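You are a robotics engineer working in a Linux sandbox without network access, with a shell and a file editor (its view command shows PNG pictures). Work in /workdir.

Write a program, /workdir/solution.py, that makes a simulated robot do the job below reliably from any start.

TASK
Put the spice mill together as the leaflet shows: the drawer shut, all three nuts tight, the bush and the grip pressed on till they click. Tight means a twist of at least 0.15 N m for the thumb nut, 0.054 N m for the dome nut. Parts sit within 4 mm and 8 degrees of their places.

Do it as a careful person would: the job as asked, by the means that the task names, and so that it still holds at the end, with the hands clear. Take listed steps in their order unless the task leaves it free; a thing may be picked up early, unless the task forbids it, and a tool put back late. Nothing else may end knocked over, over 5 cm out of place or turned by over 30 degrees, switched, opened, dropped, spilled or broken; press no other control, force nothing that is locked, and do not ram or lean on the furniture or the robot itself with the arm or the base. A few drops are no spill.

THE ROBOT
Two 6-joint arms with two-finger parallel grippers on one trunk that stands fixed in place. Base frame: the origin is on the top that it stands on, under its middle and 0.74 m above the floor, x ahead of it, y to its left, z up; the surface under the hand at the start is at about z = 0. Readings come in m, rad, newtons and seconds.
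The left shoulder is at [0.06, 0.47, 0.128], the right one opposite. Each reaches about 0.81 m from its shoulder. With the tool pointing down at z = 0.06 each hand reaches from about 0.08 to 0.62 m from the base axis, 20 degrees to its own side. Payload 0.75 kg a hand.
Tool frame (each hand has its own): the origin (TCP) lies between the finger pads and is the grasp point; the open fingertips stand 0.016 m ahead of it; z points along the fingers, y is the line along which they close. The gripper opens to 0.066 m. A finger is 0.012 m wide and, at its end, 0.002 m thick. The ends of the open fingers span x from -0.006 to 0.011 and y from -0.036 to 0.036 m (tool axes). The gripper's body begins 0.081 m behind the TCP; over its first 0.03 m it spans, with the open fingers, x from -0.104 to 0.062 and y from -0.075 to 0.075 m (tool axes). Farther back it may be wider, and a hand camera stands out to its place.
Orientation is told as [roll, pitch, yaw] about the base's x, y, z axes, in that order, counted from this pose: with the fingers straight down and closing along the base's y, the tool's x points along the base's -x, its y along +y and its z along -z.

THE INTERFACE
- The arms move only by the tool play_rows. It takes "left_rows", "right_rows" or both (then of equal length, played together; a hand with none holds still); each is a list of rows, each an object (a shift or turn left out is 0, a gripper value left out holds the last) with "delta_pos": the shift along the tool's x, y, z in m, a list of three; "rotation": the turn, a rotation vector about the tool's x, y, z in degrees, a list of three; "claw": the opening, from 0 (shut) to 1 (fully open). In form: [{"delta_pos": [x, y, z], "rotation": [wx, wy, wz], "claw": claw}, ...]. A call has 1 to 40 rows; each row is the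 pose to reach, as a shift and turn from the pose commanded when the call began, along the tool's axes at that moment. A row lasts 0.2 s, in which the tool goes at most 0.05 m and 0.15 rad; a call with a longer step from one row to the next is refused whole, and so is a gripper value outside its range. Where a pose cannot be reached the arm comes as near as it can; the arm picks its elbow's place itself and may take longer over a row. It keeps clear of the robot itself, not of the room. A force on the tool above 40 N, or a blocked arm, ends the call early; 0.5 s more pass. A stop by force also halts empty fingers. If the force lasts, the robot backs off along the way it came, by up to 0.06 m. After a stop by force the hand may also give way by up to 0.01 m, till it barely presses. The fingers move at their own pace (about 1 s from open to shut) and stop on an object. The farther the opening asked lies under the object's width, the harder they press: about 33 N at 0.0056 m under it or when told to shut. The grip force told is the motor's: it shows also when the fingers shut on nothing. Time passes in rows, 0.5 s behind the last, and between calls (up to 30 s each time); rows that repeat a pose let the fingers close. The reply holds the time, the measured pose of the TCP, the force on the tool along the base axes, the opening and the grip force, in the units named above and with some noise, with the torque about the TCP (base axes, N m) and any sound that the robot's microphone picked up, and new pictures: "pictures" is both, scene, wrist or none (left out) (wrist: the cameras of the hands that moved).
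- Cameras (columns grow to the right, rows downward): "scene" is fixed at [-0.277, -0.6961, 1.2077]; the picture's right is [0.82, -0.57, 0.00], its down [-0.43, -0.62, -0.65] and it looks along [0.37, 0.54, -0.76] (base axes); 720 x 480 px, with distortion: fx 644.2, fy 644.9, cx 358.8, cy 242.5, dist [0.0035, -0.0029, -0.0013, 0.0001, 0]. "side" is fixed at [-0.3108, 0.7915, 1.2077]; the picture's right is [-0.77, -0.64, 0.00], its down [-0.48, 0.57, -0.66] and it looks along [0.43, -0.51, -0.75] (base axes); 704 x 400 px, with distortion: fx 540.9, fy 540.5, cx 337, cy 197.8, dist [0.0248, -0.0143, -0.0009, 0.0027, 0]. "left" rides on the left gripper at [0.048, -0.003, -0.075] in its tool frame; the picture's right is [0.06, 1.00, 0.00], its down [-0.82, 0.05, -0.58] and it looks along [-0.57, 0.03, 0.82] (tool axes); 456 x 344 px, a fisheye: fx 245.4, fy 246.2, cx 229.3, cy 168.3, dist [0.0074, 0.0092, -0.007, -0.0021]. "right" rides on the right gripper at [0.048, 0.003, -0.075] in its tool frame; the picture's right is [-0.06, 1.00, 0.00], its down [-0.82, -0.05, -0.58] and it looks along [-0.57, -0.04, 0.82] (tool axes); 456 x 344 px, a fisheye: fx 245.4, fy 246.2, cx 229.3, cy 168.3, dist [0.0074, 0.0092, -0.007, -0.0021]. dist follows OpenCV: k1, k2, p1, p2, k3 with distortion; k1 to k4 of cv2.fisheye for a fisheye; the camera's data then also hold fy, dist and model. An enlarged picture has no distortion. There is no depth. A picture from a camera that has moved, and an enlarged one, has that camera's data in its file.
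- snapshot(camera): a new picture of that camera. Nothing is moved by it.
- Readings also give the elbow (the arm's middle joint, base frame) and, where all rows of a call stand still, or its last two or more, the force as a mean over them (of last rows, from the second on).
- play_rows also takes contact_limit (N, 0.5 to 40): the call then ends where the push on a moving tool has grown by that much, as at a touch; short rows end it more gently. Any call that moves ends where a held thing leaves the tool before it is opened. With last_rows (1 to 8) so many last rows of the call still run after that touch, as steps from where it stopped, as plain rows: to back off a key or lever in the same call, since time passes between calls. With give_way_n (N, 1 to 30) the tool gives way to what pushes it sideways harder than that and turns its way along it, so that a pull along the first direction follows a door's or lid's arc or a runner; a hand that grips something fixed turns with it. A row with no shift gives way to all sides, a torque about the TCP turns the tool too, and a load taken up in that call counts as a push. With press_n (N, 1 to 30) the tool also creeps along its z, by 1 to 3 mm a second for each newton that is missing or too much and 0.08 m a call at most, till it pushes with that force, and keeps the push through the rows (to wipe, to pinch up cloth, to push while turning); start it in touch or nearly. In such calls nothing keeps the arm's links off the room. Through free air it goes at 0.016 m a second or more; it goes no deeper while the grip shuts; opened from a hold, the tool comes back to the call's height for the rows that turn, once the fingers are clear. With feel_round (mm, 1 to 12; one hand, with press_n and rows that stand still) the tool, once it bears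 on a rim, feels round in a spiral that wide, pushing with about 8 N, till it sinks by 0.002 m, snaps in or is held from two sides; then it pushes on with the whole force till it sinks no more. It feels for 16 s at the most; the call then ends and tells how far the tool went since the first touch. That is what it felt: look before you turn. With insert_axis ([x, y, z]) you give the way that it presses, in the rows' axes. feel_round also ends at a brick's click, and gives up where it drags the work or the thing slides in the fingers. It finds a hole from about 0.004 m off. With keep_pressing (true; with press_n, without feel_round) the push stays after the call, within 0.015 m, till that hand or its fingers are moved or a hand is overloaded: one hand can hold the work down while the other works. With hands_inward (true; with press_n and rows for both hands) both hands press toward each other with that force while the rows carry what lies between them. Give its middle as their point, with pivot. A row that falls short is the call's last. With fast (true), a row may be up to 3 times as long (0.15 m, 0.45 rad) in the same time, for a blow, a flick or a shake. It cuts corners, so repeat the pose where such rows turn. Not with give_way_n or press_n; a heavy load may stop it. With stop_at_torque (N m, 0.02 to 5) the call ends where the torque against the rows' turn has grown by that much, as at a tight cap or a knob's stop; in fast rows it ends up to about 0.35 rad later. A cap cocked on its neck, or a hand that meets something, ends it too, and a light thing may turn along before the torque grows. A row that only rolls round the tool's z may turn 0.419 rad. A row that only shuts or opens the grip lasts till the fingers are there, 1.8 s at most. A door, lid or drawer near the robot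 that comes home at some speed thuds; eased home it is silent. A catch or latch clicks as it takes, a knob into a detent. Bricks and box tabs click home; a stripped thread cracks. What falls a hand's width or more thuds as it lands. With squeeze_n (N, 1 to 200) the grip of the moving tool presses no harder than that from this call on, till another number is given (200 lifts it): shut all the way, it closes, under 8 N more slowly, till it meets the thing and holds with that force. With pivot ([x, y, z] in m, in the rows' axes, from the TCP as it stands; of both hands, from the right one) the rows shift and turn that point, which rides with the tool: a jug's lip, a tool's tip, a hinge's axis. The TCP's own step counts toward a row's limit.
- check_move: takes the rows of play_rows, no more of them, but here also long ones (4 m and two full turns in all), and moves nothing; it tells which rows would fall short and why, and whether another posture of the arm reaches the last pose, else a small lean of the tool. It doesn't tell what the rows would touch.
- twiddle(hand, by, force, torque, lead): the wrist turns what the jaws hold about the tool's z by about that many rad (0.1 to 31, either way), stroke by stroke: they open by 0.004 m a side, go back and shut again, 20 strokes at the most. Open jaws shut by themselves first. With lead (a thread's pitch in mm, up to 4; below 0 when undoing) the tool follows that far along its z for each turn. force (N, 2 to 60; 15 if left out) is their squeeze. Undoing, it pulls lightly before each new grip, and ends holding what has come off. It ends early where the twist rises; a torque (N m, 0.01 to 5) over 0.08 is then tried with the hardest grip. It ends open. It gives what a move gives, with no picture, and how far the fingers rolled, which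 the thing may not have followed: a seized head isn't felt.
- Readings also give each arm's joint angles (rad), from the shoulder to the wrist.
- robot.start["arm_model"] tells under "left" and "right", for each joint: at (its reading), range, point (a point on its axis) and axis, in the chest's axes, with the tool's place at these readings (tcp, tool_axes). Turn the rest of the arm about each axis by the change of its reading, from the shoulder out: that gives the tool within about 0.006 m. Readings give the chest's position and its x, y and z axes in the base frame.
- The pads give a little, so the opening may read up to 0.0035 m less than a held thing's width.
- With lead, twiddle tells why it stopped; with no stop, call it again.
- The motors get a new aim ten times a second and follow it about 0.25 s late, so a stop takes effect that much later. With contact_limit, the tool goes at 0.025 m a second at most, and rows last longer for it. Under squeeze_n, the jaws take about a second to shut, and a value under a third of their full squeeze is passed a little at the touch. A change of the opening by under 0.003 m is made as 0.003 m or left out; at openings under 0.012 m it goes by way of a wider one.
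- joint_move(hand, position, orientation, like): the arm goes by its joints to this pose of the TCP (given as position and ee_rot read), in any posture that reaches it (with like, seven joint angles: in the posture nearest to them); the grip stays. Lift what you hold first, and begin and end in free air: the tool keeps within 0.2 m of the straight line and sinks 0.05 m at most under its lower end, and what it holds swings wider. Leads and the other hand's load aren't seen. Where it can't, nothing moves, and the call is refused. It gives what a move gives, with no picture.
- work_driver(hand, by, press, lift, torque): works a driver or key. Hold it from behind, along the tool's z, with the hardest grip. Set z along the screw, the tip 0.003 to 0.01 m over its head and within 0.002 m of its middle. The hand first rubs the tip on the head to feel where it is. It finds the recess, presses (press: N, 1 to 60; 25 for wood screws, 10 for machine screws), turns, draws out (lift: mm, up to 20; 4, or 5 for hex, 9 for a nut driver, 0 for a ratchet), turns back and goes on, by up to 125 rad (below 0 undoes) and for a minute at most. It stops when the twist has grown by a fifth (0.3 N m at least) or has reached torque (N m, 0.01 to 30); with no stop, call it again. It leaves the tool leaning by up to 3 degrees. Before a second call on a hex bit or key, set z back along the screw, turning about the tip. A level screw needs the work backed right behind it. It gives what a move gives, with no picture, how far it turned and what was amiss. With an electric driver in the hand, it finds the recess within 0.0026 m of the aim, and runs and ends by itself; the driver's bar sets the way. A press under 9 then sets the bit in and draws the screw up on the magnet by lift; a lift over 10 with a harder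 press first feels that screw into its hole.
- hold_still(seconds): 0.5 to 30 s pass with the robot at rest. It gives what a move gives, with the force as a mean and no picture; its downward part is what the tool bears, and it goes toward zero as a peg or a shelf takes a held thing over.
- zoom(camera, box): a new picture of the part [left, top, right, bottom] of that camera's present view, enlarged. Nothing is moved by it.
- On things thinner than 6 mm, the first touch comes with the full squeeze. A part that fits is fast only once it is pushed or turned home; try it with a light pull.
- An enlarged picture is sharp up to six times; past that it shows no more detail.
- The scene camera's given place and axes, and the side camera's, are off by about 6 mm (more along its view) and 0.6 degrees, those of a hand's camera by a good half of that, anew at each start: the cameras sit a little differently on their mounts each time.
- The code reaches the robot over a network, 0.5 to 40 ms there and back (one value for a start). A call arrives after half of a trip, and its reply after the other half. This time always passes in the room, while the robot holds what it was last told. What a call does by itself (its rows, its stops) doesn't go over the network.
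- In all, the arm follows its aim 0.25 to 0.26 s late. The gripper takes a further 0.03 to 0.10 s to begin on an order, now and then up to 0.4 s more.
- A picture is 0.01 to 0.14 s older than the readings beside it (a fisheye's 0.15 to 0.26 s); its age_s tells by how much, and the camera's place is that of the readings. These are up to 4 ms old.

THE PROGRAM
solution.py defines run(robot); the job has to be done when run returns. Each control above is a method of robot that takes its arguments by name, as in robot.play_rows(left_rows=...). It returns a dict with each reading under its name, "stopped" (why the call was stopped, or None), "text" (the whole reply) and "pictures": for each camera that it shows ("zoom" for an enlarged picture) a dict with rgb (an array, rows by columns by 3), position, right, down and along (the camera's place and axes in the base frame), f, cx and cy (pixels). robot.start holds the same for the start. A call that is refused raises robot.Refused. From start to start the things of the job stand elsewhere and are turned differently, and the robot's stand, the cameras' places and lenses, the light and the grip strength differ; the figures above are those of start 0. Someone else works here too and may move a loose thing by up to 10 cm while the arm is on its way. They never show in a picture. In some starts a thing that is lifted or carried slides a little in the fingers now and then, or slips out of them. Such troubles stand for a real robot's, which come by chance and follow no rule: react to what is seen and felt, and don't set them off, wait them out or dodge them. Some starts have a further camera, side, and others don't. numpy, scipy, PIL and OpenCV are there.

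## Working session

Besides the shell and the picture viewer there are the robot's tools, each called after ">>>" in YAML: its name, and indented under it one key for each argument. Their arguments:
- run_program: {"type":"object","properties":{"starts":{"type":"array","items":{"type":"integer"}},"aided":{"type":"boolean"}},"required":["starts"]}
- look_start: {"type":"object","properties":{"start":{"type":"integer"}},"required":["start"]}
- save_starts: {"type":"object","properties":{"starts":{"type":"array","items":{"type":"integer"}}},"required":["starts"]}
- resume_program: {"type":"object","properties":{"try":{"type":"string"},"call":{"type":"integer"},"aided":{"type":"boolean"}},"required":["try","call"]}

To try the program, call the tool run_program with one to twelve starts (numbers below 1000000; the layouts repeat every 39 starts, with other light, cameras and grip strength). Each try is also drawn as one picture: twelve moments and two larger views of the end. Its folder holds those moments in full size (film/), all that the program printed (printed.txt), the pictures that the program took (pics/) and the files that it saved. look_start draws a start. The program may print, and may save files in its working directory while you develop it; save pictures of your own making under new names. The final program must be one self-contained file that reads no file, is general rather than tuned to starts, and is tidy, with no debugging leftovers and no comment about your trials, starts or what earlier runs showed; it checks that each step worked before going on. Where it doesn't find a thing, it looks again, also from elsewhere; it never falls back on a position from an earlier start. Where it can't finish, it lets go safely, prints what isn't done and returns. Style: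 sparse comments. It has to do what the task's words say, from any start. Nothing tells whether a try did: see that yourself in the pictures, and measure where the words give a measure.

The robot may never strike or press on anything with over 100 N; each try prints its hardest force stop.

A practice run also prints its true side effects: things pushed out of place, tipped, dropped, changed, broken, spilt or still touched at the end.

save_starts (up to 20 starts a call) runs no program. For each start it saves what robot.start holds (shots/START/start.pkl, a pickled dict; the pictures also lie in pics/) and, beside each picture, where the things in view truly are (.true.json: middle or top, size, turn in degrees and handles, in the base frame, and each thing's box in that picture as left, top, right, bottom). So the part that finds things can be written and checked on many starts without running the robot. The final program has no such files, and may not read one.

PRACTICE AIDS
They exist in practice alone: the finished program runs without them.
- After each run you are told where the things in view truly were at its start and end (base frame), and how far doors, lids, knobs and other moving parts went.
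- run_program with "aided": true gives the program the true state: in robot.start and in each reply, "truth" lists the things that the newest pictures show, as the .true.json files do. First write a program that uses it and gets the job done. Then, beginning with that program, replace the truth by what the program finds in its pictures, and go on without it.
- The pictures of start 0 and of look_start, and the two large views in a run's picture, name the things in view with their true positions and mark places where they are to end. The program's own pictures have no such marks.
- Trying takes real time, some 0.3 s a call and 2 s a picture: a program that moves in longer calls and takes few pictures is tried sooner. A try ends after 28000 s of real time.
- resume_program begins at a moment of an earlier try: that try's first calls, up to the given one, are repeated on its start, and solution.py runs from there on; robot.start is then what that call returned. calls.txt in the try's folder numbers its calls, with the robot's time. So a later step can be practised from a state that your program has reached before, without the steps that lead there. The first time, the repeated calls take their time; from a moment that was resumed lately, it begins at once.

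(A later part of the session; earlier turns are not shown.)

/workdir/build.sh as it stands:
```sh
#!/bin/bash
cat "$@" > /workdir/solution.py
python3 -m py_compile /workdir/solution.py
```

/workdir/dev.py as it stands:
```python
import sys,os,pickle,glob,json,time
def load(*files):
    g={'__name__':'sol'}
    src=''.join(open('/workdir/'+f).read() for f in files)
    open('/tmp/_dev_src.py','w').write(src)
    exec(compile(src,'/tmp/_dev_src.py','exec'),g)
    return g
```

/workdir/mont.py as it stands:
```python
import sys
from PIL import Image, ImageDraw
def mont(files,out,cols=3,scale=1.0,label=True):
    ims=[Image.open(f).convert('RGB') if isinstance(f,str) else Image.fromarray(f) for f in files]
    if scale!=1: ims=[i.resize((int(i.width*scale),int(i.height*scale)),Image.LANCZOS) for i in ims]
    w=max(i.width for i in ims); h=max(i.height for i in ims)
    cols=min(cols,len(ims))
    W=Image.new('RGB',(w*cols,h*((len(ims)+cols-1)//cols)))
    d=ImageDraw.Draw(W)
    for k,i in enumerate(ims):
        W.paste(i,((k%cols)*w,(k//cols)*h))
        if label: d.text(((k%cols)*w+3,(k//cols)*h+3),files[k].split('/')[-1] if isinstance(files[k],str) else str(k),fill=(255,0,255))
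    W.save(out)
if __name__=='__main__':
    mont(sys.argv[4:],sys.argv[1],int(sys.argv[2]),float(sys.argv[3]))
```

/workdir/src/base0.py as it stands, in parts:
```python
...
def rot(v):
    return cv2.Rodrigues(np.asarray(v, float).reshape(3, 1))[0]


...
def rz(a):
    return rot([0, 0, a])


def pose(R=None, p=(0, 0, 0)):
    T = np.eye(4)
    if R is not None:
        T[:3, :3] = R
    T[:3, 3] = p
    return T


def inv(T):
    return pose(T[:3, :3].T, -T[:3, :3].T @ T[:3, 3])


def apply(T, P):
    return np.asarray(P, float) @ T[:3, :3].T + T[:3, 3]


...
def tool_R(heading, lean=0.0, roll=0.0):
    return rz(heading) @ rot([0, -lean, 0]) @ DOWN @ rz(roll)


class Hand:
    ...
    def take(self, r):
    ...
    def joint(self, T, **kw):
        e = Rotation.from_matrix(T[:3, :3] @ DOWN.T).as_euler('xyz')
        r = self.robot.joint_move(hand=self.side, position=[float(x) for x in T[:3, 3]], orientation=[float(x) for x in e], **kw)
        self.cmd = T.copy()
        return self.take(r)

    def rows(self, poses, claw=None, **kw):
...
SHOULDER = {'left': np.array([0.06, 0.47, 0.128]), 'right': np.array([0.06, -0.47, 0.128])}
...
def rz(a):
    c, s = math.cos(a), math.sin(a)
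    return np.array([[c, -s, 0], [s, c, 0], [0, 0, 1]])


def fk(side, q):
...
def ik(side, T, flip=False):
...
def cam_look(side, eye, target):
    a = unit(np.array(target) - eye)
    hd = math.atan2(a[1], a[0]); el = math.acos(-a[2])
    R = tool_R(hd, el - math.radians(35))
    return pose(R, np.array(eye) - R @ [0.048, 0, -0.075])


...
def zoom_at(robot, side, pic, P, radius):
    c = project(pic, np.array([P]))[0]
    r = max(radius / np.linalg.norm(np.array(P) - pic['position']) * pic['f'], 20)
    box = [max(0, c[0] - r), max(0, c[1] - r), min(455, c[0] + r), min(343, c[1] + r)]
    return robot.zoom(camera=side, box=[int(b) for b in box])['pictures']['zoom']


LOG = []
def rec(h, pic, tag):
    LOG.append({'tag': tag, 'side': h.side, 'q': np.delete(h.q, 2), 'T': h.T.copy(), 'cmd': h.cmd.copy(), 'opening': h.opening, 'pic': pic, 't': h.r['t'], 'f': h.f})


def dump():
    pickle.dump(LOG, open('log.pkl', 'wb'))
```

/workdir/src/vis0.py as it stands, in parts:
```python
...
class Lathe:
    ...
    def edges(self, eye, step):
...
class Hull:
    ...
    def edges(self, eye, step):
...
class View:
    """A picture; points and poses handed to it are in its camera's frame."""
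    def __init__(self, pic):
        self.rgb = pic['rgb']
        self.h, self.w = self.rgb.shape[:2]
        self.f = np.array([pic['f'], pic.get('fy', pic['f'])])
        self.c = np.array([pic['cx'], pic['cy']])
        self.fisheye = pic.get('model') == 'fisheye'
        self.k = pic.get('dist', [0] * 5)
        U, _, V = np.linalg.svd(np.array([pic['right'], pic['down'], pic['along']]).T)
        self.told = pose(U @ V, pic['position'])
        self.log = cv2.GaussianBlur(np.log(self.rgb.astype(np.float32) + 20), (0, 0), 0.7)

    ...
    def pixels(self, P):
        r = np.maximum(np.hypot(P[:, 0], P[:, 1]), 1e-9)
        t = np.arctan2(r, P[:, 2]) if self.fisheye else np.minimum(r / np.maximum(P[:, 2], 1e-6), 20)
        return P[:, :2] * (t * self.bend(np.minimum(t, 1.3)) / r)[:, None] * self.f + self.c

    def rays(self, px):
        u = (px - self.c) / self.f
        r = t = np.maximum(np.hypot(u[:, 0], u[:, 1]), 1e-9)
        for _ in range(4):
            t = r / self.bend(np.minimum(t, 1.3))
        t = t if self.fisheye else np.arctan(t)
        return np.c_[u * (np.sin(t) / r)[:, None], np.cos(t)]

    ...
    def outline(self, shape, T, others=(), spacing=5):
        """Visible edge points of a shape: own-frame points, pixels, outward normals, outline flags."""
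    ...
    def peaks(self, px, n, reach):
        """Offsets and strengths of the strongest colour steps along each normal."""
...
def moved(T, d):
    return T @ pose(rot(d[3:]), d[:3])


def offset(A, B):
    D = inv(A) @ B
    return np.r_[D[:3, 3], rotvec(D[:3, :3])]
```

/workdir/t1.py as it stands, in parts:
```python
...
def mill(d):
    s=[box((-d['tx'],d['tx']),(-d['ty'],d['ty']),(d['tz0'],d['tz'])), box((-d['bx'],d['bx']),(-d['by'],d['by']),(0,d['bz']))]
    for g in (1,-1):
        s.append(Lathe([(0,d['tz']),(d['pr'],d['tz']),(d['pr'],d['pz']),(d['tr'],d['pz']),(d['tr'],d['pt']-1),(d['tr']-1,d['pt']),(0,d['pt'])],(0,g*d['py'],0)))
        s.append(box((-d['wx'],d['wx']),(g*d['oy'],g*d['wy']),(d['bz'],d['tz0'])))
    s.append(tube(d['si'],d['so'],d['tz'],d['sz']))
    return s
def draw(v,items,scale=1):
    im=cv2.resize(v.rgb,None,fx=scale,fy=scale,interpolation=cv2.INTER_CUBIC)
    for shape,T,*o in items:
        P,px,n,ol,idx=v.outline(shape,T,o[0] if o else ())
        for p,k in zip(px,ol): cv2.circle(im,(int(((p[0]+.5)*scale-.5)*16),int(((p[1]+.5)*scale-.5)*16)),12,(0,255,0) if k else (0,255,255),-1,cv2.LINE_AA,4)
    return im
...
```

View /workdir/v/a.png

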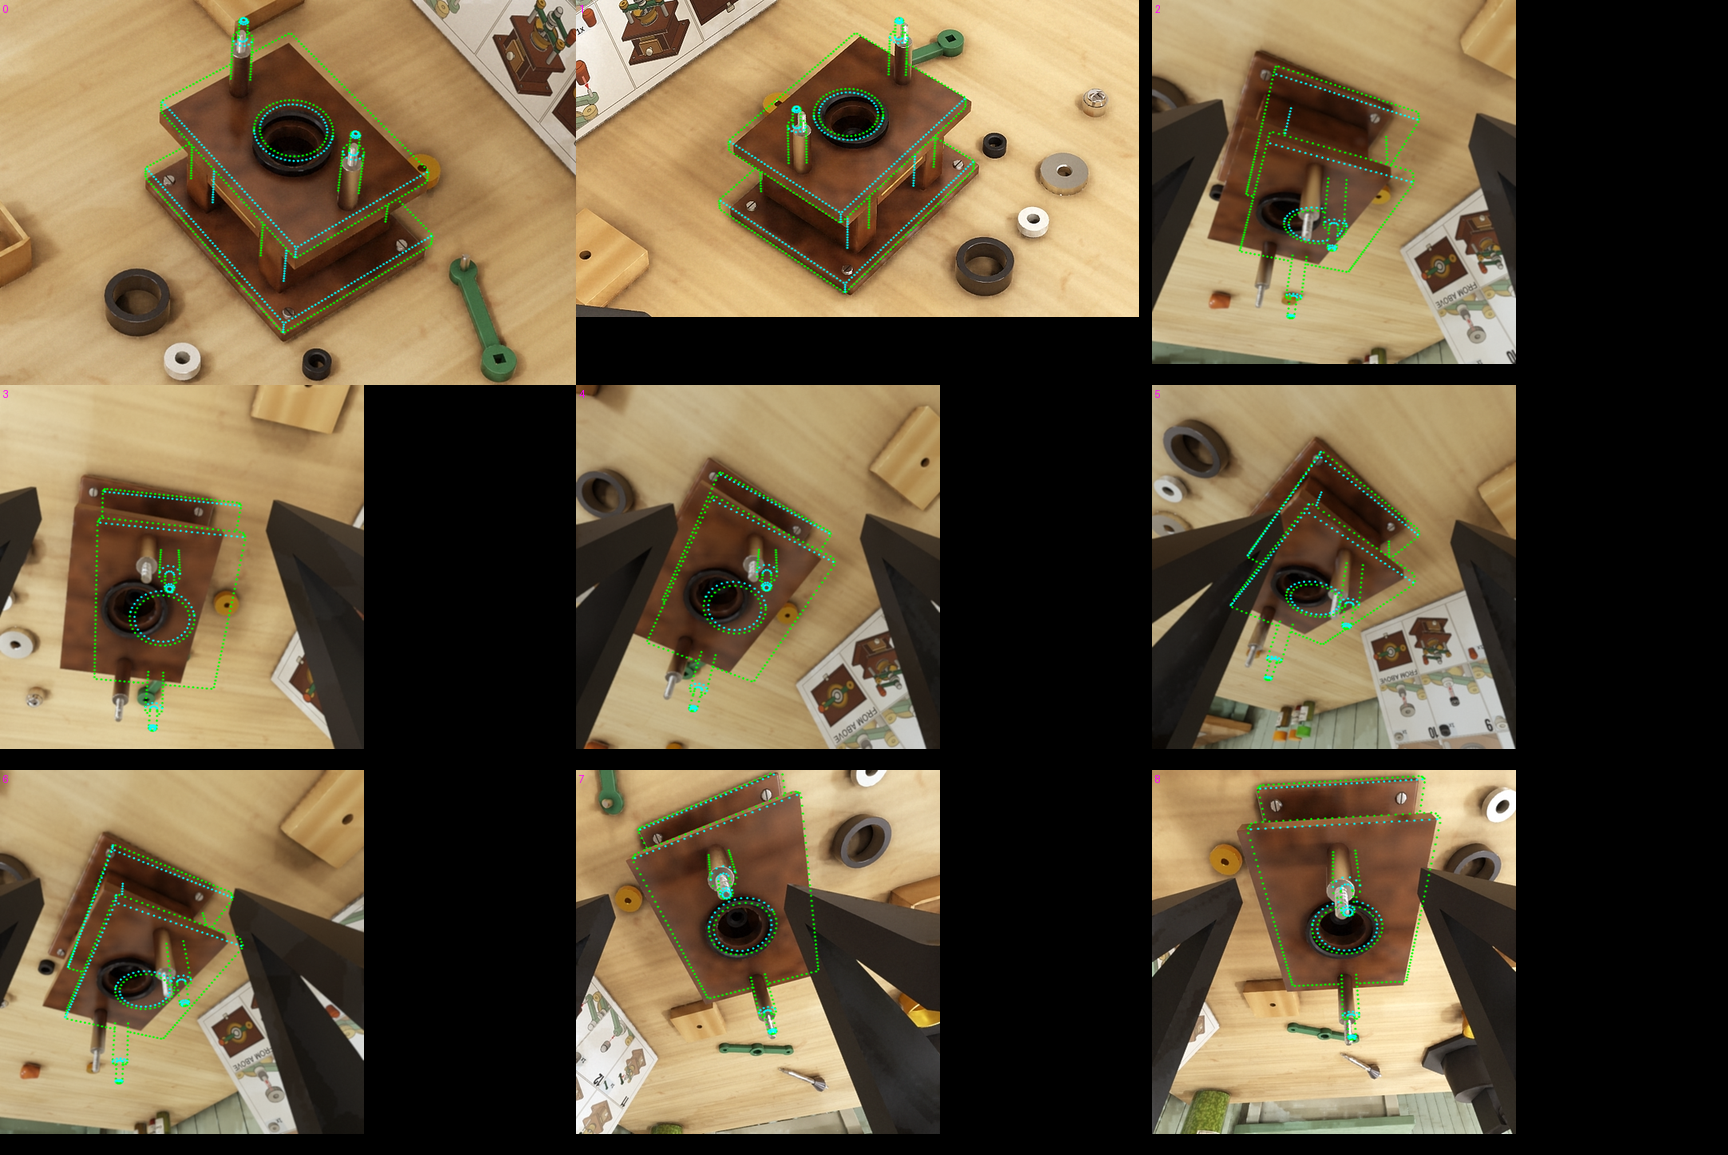

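```bash
cd /workdir; cat >> src/vis0.py <<'EOF'


def responses(view, scale):
    """For eight edge directions, how clearly the picture shows such an edge near each pixel."""
    im = cv2.GaussianBlur(cv2.resize(view.log, None, fx=1 / scale, fy=1 / scale, interpolation=cv2.INTER_AREA), (0, 0), 0.6)
    gx, gy = cv2.Sobel(im, -1, 1, 0, scale=0.125), cv2.Sobel(im, -1, 0, 1, scale=0.125)
    xx, xy, yy = (gx * gx).sum(2), (gx * gy).sum(2), (gy * gy).sum(2)
    size = np.sqrt(xx + yy)
    gain = size / (size + 0.06) / (xx + yy + 1e-9)
    maps = []
    for a in np.arange(8) * math.pi / 4:
        m = np.maximum((xx - yy) * math.cos(a) + 2 * xy * math.sin(a), 0) * gain
        m = cv2.GaussianBlur(cv2.dilate(m.astype(np.float32), np.ones((3, 3))), (0, 0), 0.8)
        maps.append(m - 0.7 * cv2.GaussianBlur(m, (0, 0), 6))
    return maps


def shifts(view, px, n, w, reach, scale):
    """Scores of an outline at all shifts within reach (pixels)."""
    if scale not in view.maps:
        view.maps[scale] = responses(view, scale)
    r = math.ceil(reach / scale)
    maps = [np.pad(m, r + 2) for m in view.maps[scale]]
    at = np.round((px + 0.5) / scale - 0.5).astype(int) + 2
    bins = np.round(np.arctan2(n[:, 1], n[:, 0]) * 8 / math.pi).astype(int) % 8
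    total = np.zeros((2 * r + 1, 2 * r + 1), np.float32)
    for (x, y), b, k in zip(at, bins, w):
        total += k * maps[b][y:y + 2 * r + 1, x:x + 2 * r + 1]
    return total / max(w.sum(), 1e-6), r


def coarse(view, shape, T, others, reach, scale=3):
    P, px, n, ol, _ = view.outline(shape, T, others, 7)
    total, r = shifts(view, px, n, np.where(ol, 1, 0.5), reach, scale)
    y, x = np.unravel_index(total.argmax(), total.shape)
    mid = px.mean(0)
    a, b = view.rays(np.array([mid, mid + np.array([x - r, y - r]) * scale]))
    return pose(rot(np.cross(a, b))) @ T, total.max()


def refine(view, shape, T, prior, others=(), reaches=(10, 5, 3), keep=None):
    """Fits a pose to the picture's edges. prior: (pose, 6 x 6 information in its frame)."""
    for reach in reaches:
        P, px, n, ol, idx = view.outline(shape, T, others)
        off, g = view.peaks(px, n, reach)
        w0 = g / (g + 0.04) * np.where(ol, 1, 0.6)[:, None] * (g > 0.012)
        for sigma in reach * np.array([0.6, 0.45, 0.3, 0.22]):
            X = apply(T, P)
            now = view.pixels(X)
            G = np.stack([((view.pixels(X + 1e-5 * e) - now) * n).sum(1) for e in T[:3, :3].T], 1) / 1e-5
            J = np.c_[G, np.cross(P, G)]
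            r = off + ((px - now) * n).sum(1)[:, None]
            w = w0 / (1 + (r / sigma)**2)**2
            pick = w.argmax(1)[:, None]
            r, w = np.take_along_axis(r, pick, 1)[:, 0], np.take_along_axis(w, pick, 1)[:, 0]
            H = (J.T * w) @ J / 4
            T = moved(T, np.linalg.solve(H + prior[1], J.T @ (w * r) / 4 - prior[1] @ offset(prior[0], T)))
    if keep is not None:
        keep.update(P=P, px=px, n=n, r=r, w=w, idx=idx, ol=ol, J=J)
    return T, H, (w.sum() / len(w))


def info(mm, deg):
    return np.diag(1 / np.r_[np.ones(3) * np.array(mm) / 1000, np.ones(3) * np.radians(deg)]**2)
EOF
sed -i "s/        self.told = pose(U @ V, pic\['position'\])/&\n        self.maps = {}/" src/vis0.py
cat > t2.py <<'EOF'
from t1 import *
def bundle(views,Ts,make,D,free,others=None,it=3,prior=info(30,10)):
    D=dict(D)
    for k in range(it):
        S=np.zeros((len(free),len(free)));b=np.zeros(len(free));sc=[]
        shape=make(D)
        for i,v in enumerate(views):
            o=others[i] if others else ()
            keep={}
            Ts[i],H,s=refine(v,shape,Ts[i],(Ts[i],prior),o,(5,3) if k<it-2 else (3,2),keep)
            sc.append(s)
            # dims jacobian by nearest outline of perturbed model
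            from scipy.spatial import cKDTree
            P,px,n,ol,idx=v.outline(shape,Ts[i],o)
            off,g=v.peaks(px,n,5 if k<it-2 else 3)
            sig=1.5 if k<it-2 else 0.8
            w=g/(g+0.04)*(g>0.012)/(1+(off/sig)**2)**2
            p=w.argmax(1)[:,None]; r=np.take_along_axis(off,p,1)[:,0]; w=np.take_along_axis(w,p,1)[:,0]
            X=apply(Ts[i],P)
            G=np.stack([((v.pixels(X+1e-5*e)-px)*n).sum(1) for e in Ts[i][:3,:3].T],1)/1e-5
            J=np.c_[G,np.cross(P,G)]
            K=np.zeros((len(P),len(free)))
            for j,name in enumerate(free):
                E=dict(D);E[name]+=0.002
                P2,px2,n2,_,_=v.outline(make(E),Ts[i],o)
                d,ii=cKDTree(P2).query(P)
                K[:,j]=np.where(d<2e-5,((px2[ii]-px)*n).sum(1)/0.002,0)
            A=(J.T*w)@J+prior; B=(J.T*w)@K
            S+=(K.T*w)@K-B.T@np.linalg.solve(A,B); b+=K.T@(w*r)-B.T@np.linalg.solve(A,J.T@(w*r))
        d=np.linalg.solve(S+np.eye(len(free))*1,b)
        for j,name in enumerate(free): D[name]+=d[j]
        print(k,np.round(np.mean(sc),3),{n:round(float(D[n]),2) for n in free})
    return D
if __name__=='__main__':
    views=[];Ts=[]
    W=pose(rz(0),[0.335,0,0])
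    for st in (0,39):
      L=pickle.load(open(f'runs/008_start{st}/log.pkl','rb'))
      for l in L[:2]+L[3::4]:
        v=View(l['pic']); T0=inv(v.told)@W
        T,s=coarse(v,mill(D),T0,(),70)
        T,H,s2=refine(v,mill(D),T,(T0,info(30,6)))
        views.append(v);Ts.append(T)
    D=bundle(views,Ts,mill,D,[k for k in D if k not in('py',)],it=7)
    ims=[draw(v,[(mill(D),T)]) for v,T in zip(views,Ts)]
    mont(ims[2::4][:9],'v/a.png',3,1)
EOF
time python3 t2.py
```

```text
0 0.286 {'tx': 57.61, 'ty': 78.61, 'tz': 87.19, 'tz0': 75.39, 'bx': 66.85, 'by': 83.98, 'bz': 11.92, 'pr': 6.91, 'pz': 131.98, 'tr': 2.96, 'pt': 150.97, 'so': 27.63, 'si': 23.29, 'sz': 93.3, 'wx': 45.99, 'wy': 56.2, 'oy': 29.06, 'oz': 55.0}
1 0.31 {'tx': 57.69, 'ty': 78.7, 'tz': 87.36, 'tz0': 75.64, 'bx': 66.79, 'by': 84.02, 'bz': 11.81, 'pr': 6.87, 'pz': 132.05, 'tr': 2.94, 'pt': 150.95, 'so': 27.74, 'si': 23.2, 'sz': 93.59, 'wx': 46.03, 'wy': 56.36, 'oy': 29.13, 'oz': 55.0}
2 0.32 {'tx': 57.73, 'ty': 78.74, 'tz': 87.54, 'tz0': 75.84, 'bx': 66.77, 'by': 84.04, 'bz': 11.76, 'pr': 6.85, 'pz': 132.18, 'tr': 2.93, 'pt': 151.01, 'so': 27.82, 'si': 23.14, 'sz': 93.88, 'wx': 46.07, 'wy': 56.49, 'oy': 29.2, 'oz': 55.0}
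3 0.327 {'tx': 57.75, 'ty': 78.78, 'tz': 87.63, 'tz0': 75.96, 'bx': 66.79, 'by': 84.08, 'bz': 11.62, 'pr': 6.85, 'pz': 132.27, 'tr': 2.93, 'pt': 151.04, 'so': 27.87, 'si': 23.1, 'sz': 94.05, 'wx': 46.13, 'wy': 56.66, 'oy': 29.22, 'oz': 55.0}
4 0.33 {'tx': 57.78, 'ty': 78.8, 'tz': 87.67, 'tz0': 76.01, 'bx': 66.81, 'by': 84.13, 'bz': 11.5, 'pr': 6.85, 'pz': 132.33, 'tr': 2.94, 'pt': 151.07, 'so': 27.91, 'si': 23.08, 'sz': 94.17, 'wx': 46.17, 'wy': 56.85, 'oy': 29.26, 'oz': 55.0}
5 0.276 {'tx': 57.77, 'ty': 78.81, 'tz': 87.67, 'tz0': 76.0, 'bx': 66.84, 'by': 84.18, 'bz': 11.46, 'pr': 6.84, 'pz': 132.36, 'tr': 2.94, 'pt': 151.08, 'so': 27.92, 'si': 23.03, 'sz': 94.22, 'wx': 46.19, 'wy': 56.93, 'oy': 29.26, 'oz': 55.0}
6 0.28 {'tx': 57.76, 'ty': 78.8, 'tz': 87.66, 'tz0': 75.99, 'bx': 66.84, 'by': 84.2, 'bz': 11.44, 'pr': 6.84, 'pz': 132.37, 'tr': 2.95, 'pt': 151.06, 'so': 27.92, 'si': 22.98, 'sz': 94.26, 'wx': 46.18, 'wy': 56.99, 'oy': 29.26, 'oz': 55.0}
real	0m45.147s
user	0m44.982s
sys	0m0.312s
```

View /workdir/v/a.png

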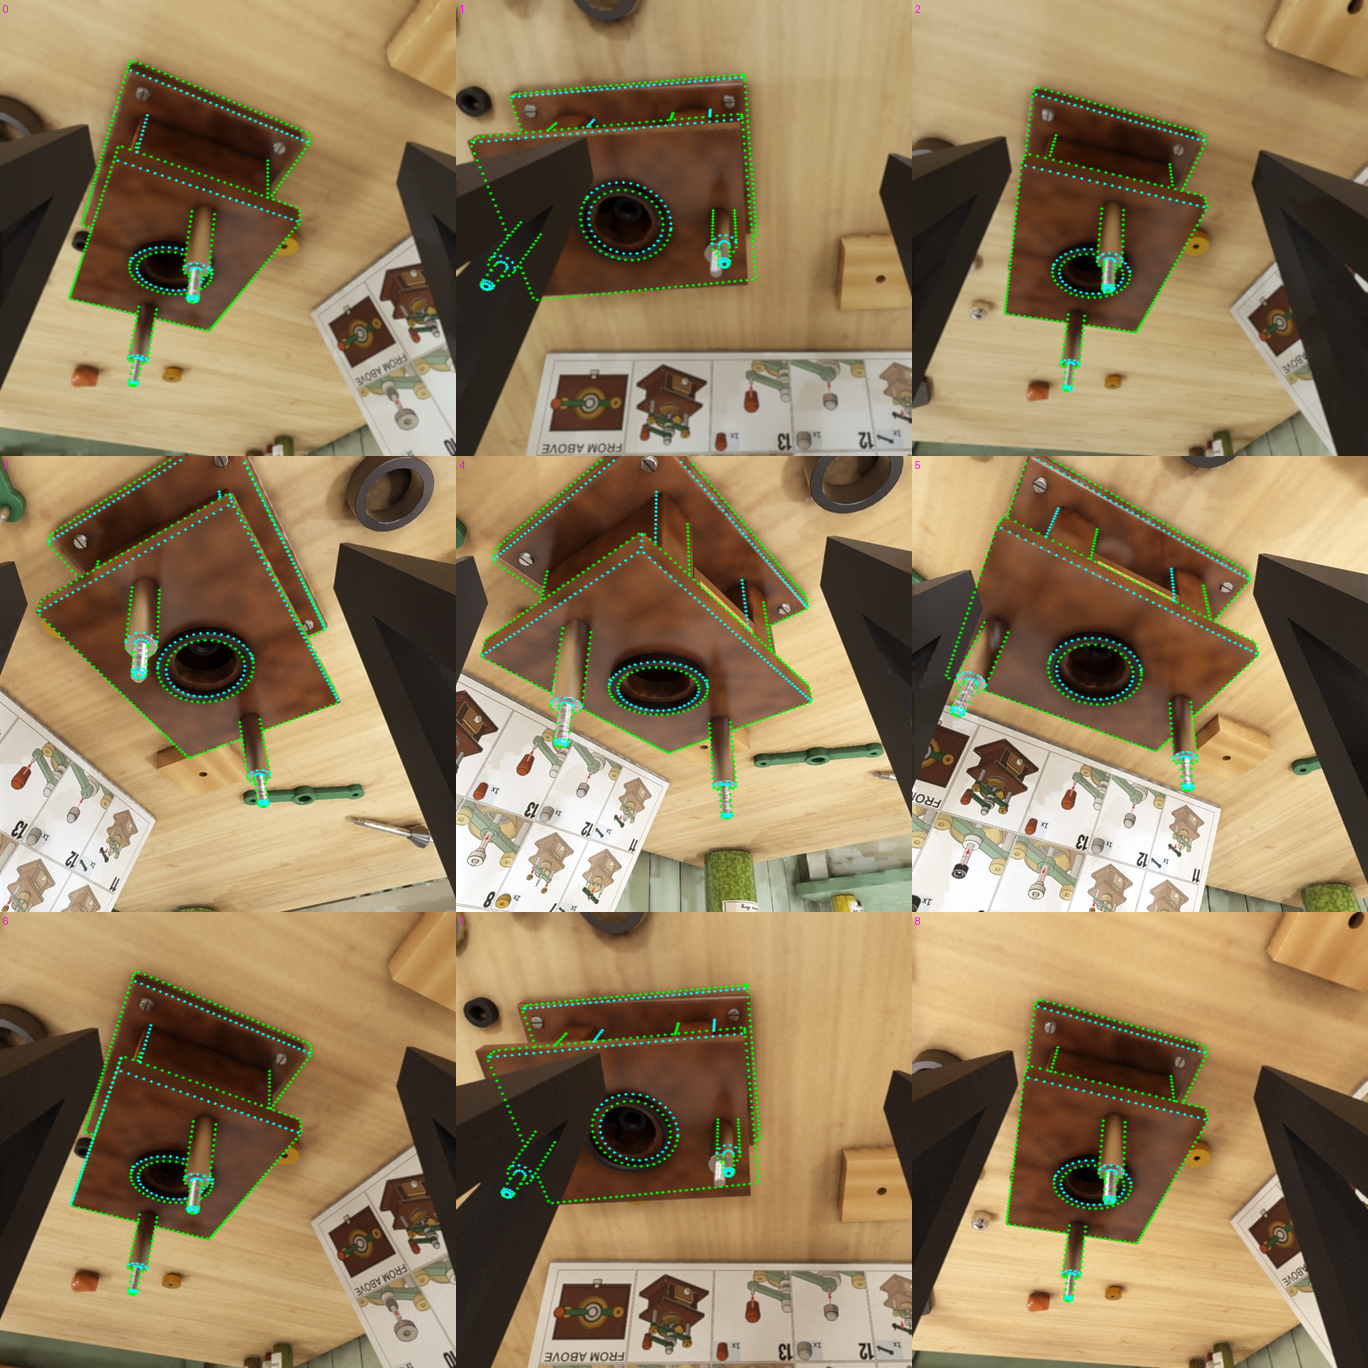

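```bash
cd /workdir; cat > exp/e4.py <<'EOF'
def run(robot):
    L, R = Hand(robot, 'left'), Hand(robot, 'right')
    def note(h,tag): 
        LOG.append({'tag':tag,'side':h.side,'T':h.T.copy(),'cmd':h.cmd.copy(),'t':h.r['t'],'f':h.f,'tq':h.tq,'opening':h.opening})
    for h in (L,R):
        h.joint(pose(tool_R(0),[0.3,SHOULDER[h.side][1]*0.9,0.16]))
        for claw in (1,0.6,0.3,0.0):
            h.rows([h.cmd]*2,claw=claw); h.take(robot.hold_still(seconds=0.5))
            rec(h,robot.snapshot(camera=h.side)['pictures'][h.side],'fsnap')
            rec(h,robot.zoom(camera=h.side,box=[120,60,340,280])['pictures']['zoom'],'fzoom')
        h.rows([h.cmd]*2,claw=1)
    # the right camera looks at the left gripper
    P=np.array([0.3,0.1,0.25])
    R.joint(cam_look('right',np.array([0.3,-0.17,0.27]),P+[0,0,0.03]))
    for yaw in (0,-0.78,-1.57,-2.3):
        L.joint(pose(tool_R(yaw),P)); L.take(robot.hold_still(seconds=0.5))
        pic=robot.snapshot(camera='right')['pictures']['right']
        rec(L,pic,'osnap'); rec(L,zoom_at(robot,'right',pic,P+[0,0,0.04],0.085),'ozoom')
    R.joint(pose(tool_R(0),[0.3,-0.45,0.25]))
    for h,T in ((L,pose(tool_R(-1.0),[0.33,0.03,0.19])),(R,pose(tool_R(0.5),[0.3,-0.3,0.06]))):
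        h.joint(T); note(h,'init')
        q0=ik(h.side,T)
        for i in range(6):
            h.take(robot.hold_still(seconds=1)); note(h,'hold')
        sg=np.array([1,-1,-1,1,1,1])
        for k in list(range(1,9))+list(range(7,-9,-1))+list(range(-7,1)):
            h.rows([fk(h.side,q0+sg*k*0.003)]); note(h,'ramp')
        for k in (4,0,-4,0,2,0,1,0):
            h.rows([fk(h.side,q0+sg*k*0.005)]); note(h,'step')
            for i in range(3):
                h.take(robot.hold_still(seconds=0.5)); note(h,'stephold')
        for k in (3,0,-3,0,1,0,-1,0):
            q=q0+sg*k*0.003
            h.rows([fk(h.side,q+sg*a*0.012) for a in (1,1,-0.8,-0.8,0.6,0.6,-0.45,-0.45,0.3,0.3,-0.15,-0.15,0)]); note(h,'dither')
        h.joint(pose(tool_R(0),[0.3,SHOULDER[h.side][1],0.25]))
    dump()
EOF
./build.sh src/base0.py exp/e4.py; python3 -c "
from solution import *
print(ik('right',cam_look('right',np.array([0.3,-0.17,0.27]),np.array([0.3,0.1,0.28]))),ik('left',pose(tool_R(-1.0),[0.33,0.03,0.19])),[ik('left',pose(tool_R(y),[0.3,0.1,0.25])) for y in (0,-2.3)])"
```

```text
[ 0.7449548  -0.09446268  1.84731368  0.96153265  0.85234016 -1.28823784] [ 1.02041038  0.60669972  0.79850993 -0.          1.73638301  0.02041038] [array([ 0.99537168,  0.29890348,  1.09541028, -0.        ,  1.7472789 ,
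        0.99537168]), array([ 0.99537168,  0.29890348,  1.09541028, -0.        ,  1.7472789 ,
       -1.30462832])]
```

>>> run_program:
  starts: [0,39]
  aided: true

```text
start 0: the program ran to its end; ended at 222 s after 214 calls; force stops 0; side effects: none; picture: runs/009_start0/film.png
truly, at the start (base frame, m): mill drawer middle [0.104, 0.1, 0.021], turned -91.0 degrees; grinding spindle middle [0.306, 0.481, 0.01], turned 40.0 degrees; grinding ring middle [0.201, -0.002, 0.01], turned -79.0 degrees; brass hopper middle [0.101, 0.286, 0.018], turned -2.0 degrees; mill bridge middle [0.378, 0.332, 0.006], turned 153.0 degrees; spacer middle [0.274, -0.114, 0.006], turned -139.0 degrees; notched collar middle [0.211, -0.126, 0.005], turned 119.0 degrees; mill crank middle [0.392, -0.149, 0.012], turned 67.0 degrees; thumb nut middle [0.44, -0.027, 0.007], turned 46.0 degrees; thumb nut middle [0.44, -0.36, 0.007], turned -18.0 degrees; nylon bush middle [0.197, -0.062, 0.009], turned 127.0 degrees; dome nut middle [0.237, -0.208, 0.01], turned -45.0 degrees; crank grip middle [0.329, -0.413, 0.013], turned -1.0 degrees; spindle block middle [0.445, 0.2, 0.011], turned -90.0 degrees; split peas jar middle [0.715, 0.65, 0.09], turned -85.0 degrees
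truly, at the end (base frame, m): mill drawer middle [0.104, 0.1, 0.021], turned -91.0 degrees; grinding spindle middle [0.306, 0.481, 0.01], turned 40.0 degrees; grinding ring middle [0.201, -0.002, 0.01], turned -79.0 degrees; brass hopper middle [0.101, 0.286, 0.018], turned -2.0 degrees; mill bridge middle [0.378, 0.332, 0.006], turned 153.0 degrees; spacer middle [0.274, -0.114, 0.006], turned -139.0 degrees; notched collar middle [0.211, -0.126, 0.005], turned 119.0 degrees; mill crank middle [0.392, -0.149, 0.012], turned 67.0 degrees; thumb nut middle [0.44, -0.027, 0.007], turned 46.0 degrees; thumb nut middle [0.44, -0.36, 0.007], turned -18.0 degrees; nylon bush middle [0.197, -0.062, 0.009], turned 127.0 degrees; dome nut middle [0.237, -0.208, 0.01], turned -45.0 degrees; crank grip middle [0.329, -0.413, 0.013], turned -1.0 degrees; spindle block middle [0.445, 0.2, 0.011], turned -90.0 degrees

start 39: the program ran to its end; ended at 220 s after 214 calls; force stops 0; side effects: none; picture: runs/009_start39/film.png
truly, at the start (base frame, m): mill drawer middle [0.104, 0.1, 0.021], turned -91.0 degrees; grinding spindle middle [0.306, 0.481, 0.01], turned 40.0 degrees; grinding ring middle [0.201, -0.002, 0.01], turned -79.0 degrees; brass hopper middle [0.101, 0.286, 0.018], turned -2.0 degrees; mill bridge middle [0.378, 0.332, 0.006], turned 153.0 degrees; spacer middle [0.274, -0.114, 0.006], turned -139.0 degrees; notched collar middle [0.211, -0.126, 0.005], turned 119.0 degrees; mill crank middle [0.392, -0.149, 0.012], turned 67.0 degrees; thumb nut middle [0.44, -0.027, 0.007], turned 46.0 degrees; thumb nut middle [0.44, -0.36, 0.007], turned -18.0 degrees; nylon bush middle [0.197, -0.062, 0.009], turned 127.0 degrees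; dome nut middle [0.237, -0.208, 0.01], turned -45.0 degrees; crank grip middle [0.329, -0.413, 0.013], turned -1.0 degrees; spindle block middle [0.445, 0.2, 0.011], turned -90.0 degrees
truly, at the end (base frame, m): mill drawer middle [0.104, 0.1, 0.021], turned -91.0 degrees; grinding spindle middle [0.306, 0.481, 0.01], turned 40.0 degrees; grinding ring middle [0.201, -0.002, 0.01], turned -79.0 degrees; brass hopper middle [0.101, 0.286, 0.018], turned -2.0 degrees; mill bridge middle [0.378, 0.332, 0.006], turned 153.0 degrees; spacer middle [0.274, -0.114, 0.006], turned -139.0 degrees; notched collar middle [0.211, -0.126, 0.005], turned 119.0 degrees; mill crank middle [0.392, -0.149, 0.012], turned 67.0 degrees; thumb nut middle [0.44, -0.027, 0.007], turned 46.0 degrees; thumb nut middle [0.44, -0.36, 0.007], turned -18.0 degrees; nylon bush middle [0.197, -0.062, 0.009], turned 127.0 degrees; dome nut middle [0.237, -0.208, 0.01], turned -45.0 degrees; crank grip middle [0.329, -0.413, 0.013], turned -1.0 degrees; spindle block middle [0.445, 0.2, 0.011], turned -90.0 degrees
```

```bash
cd /workdir; cat > plot.py <<'EOF'
import numpy as np, cv2
def plot(series,w=700,h=200,title='',xs=None,dots=True):
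    im=np.full((h,w,3),255,np.uint8)
    lo=min(np.nanmin(s) for s in series);hi=max(np.nanmax(s) for s in series);hi+=1e-9
    n=max(len(s) for s in series)
    x=np.arange(n) if xs is None else np.array(xs); 
    cols=[(255,0,0),(0,0,255),(0,150,0),(200,120,0),(150,0,150),(0,150,150)]
    Y=lambda v:int(h-10-(v-lo)/(hi-lo)*(h-25))
    if lo<0<hi: cv2.line(im,(40,Y(0)),(w,Y(0)),(200,200,200),1)
    for s,c in zip(series,cols):
        p=np.array([(int(40+(x[i]-x.min())/(np.ptp(x)+1e-12)*(w-50)),Y(v)) for i,v in enumerate(s) if np.isfinite(v)])
        if xs is None or not dots: cv2.polylines(im,[p],False,c,1,cv2.LINE_AA)
        if dots:
            for q in p: cv2.circle(im,tuple(map(int,q)),2,c,-1)
    for v in (lo,hi): cv2.putText(im,f'{v:.3g}',(0,Y(v)+4),0,0.38,(0,0,0))
    cv2.putText(im,title,(60,12),0,0.45,(0,0,0))
    return im
EOF
cat > t3.py <<'EOF'
from t1 import *
from plot import plot
L=pickle.load(open('runs/009_start0/log.pkl','rb'))
mont([l['pic']['rgb'] for l in L if l['tag']=='fzoom'][4:]+[l['pic']['rgb'][::-1,::-1].copy() for l in L if l['tag']=='ozoom'],'v/a.png',4,0.9)
print([l['opening'] for l in L if l['tag']=='fzoom'])
ims=[]
for j in range(6):
  for side in ('left','right'):
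    S=[l for l in L if 'pic' not in l and l['side']==side]
    q=np.array([ik(side,l['T']) for l in S]);c=np.array([ik(side,l['cmd']) for l in S])
    ims.append(plot([(c[:,j]-c[0,j])*1000,(q[:,j]-c[0,j])*1000],title=f'{side} j{j} mrad',w=750,h=190))
mont(ims,'v/b.png',2,1,False)
EOF
python3 t3.py
```

```text
[0.0659, 0.04, 0.02, 0.0, 0.0659, 0.04, 0.02, 0.0]
```

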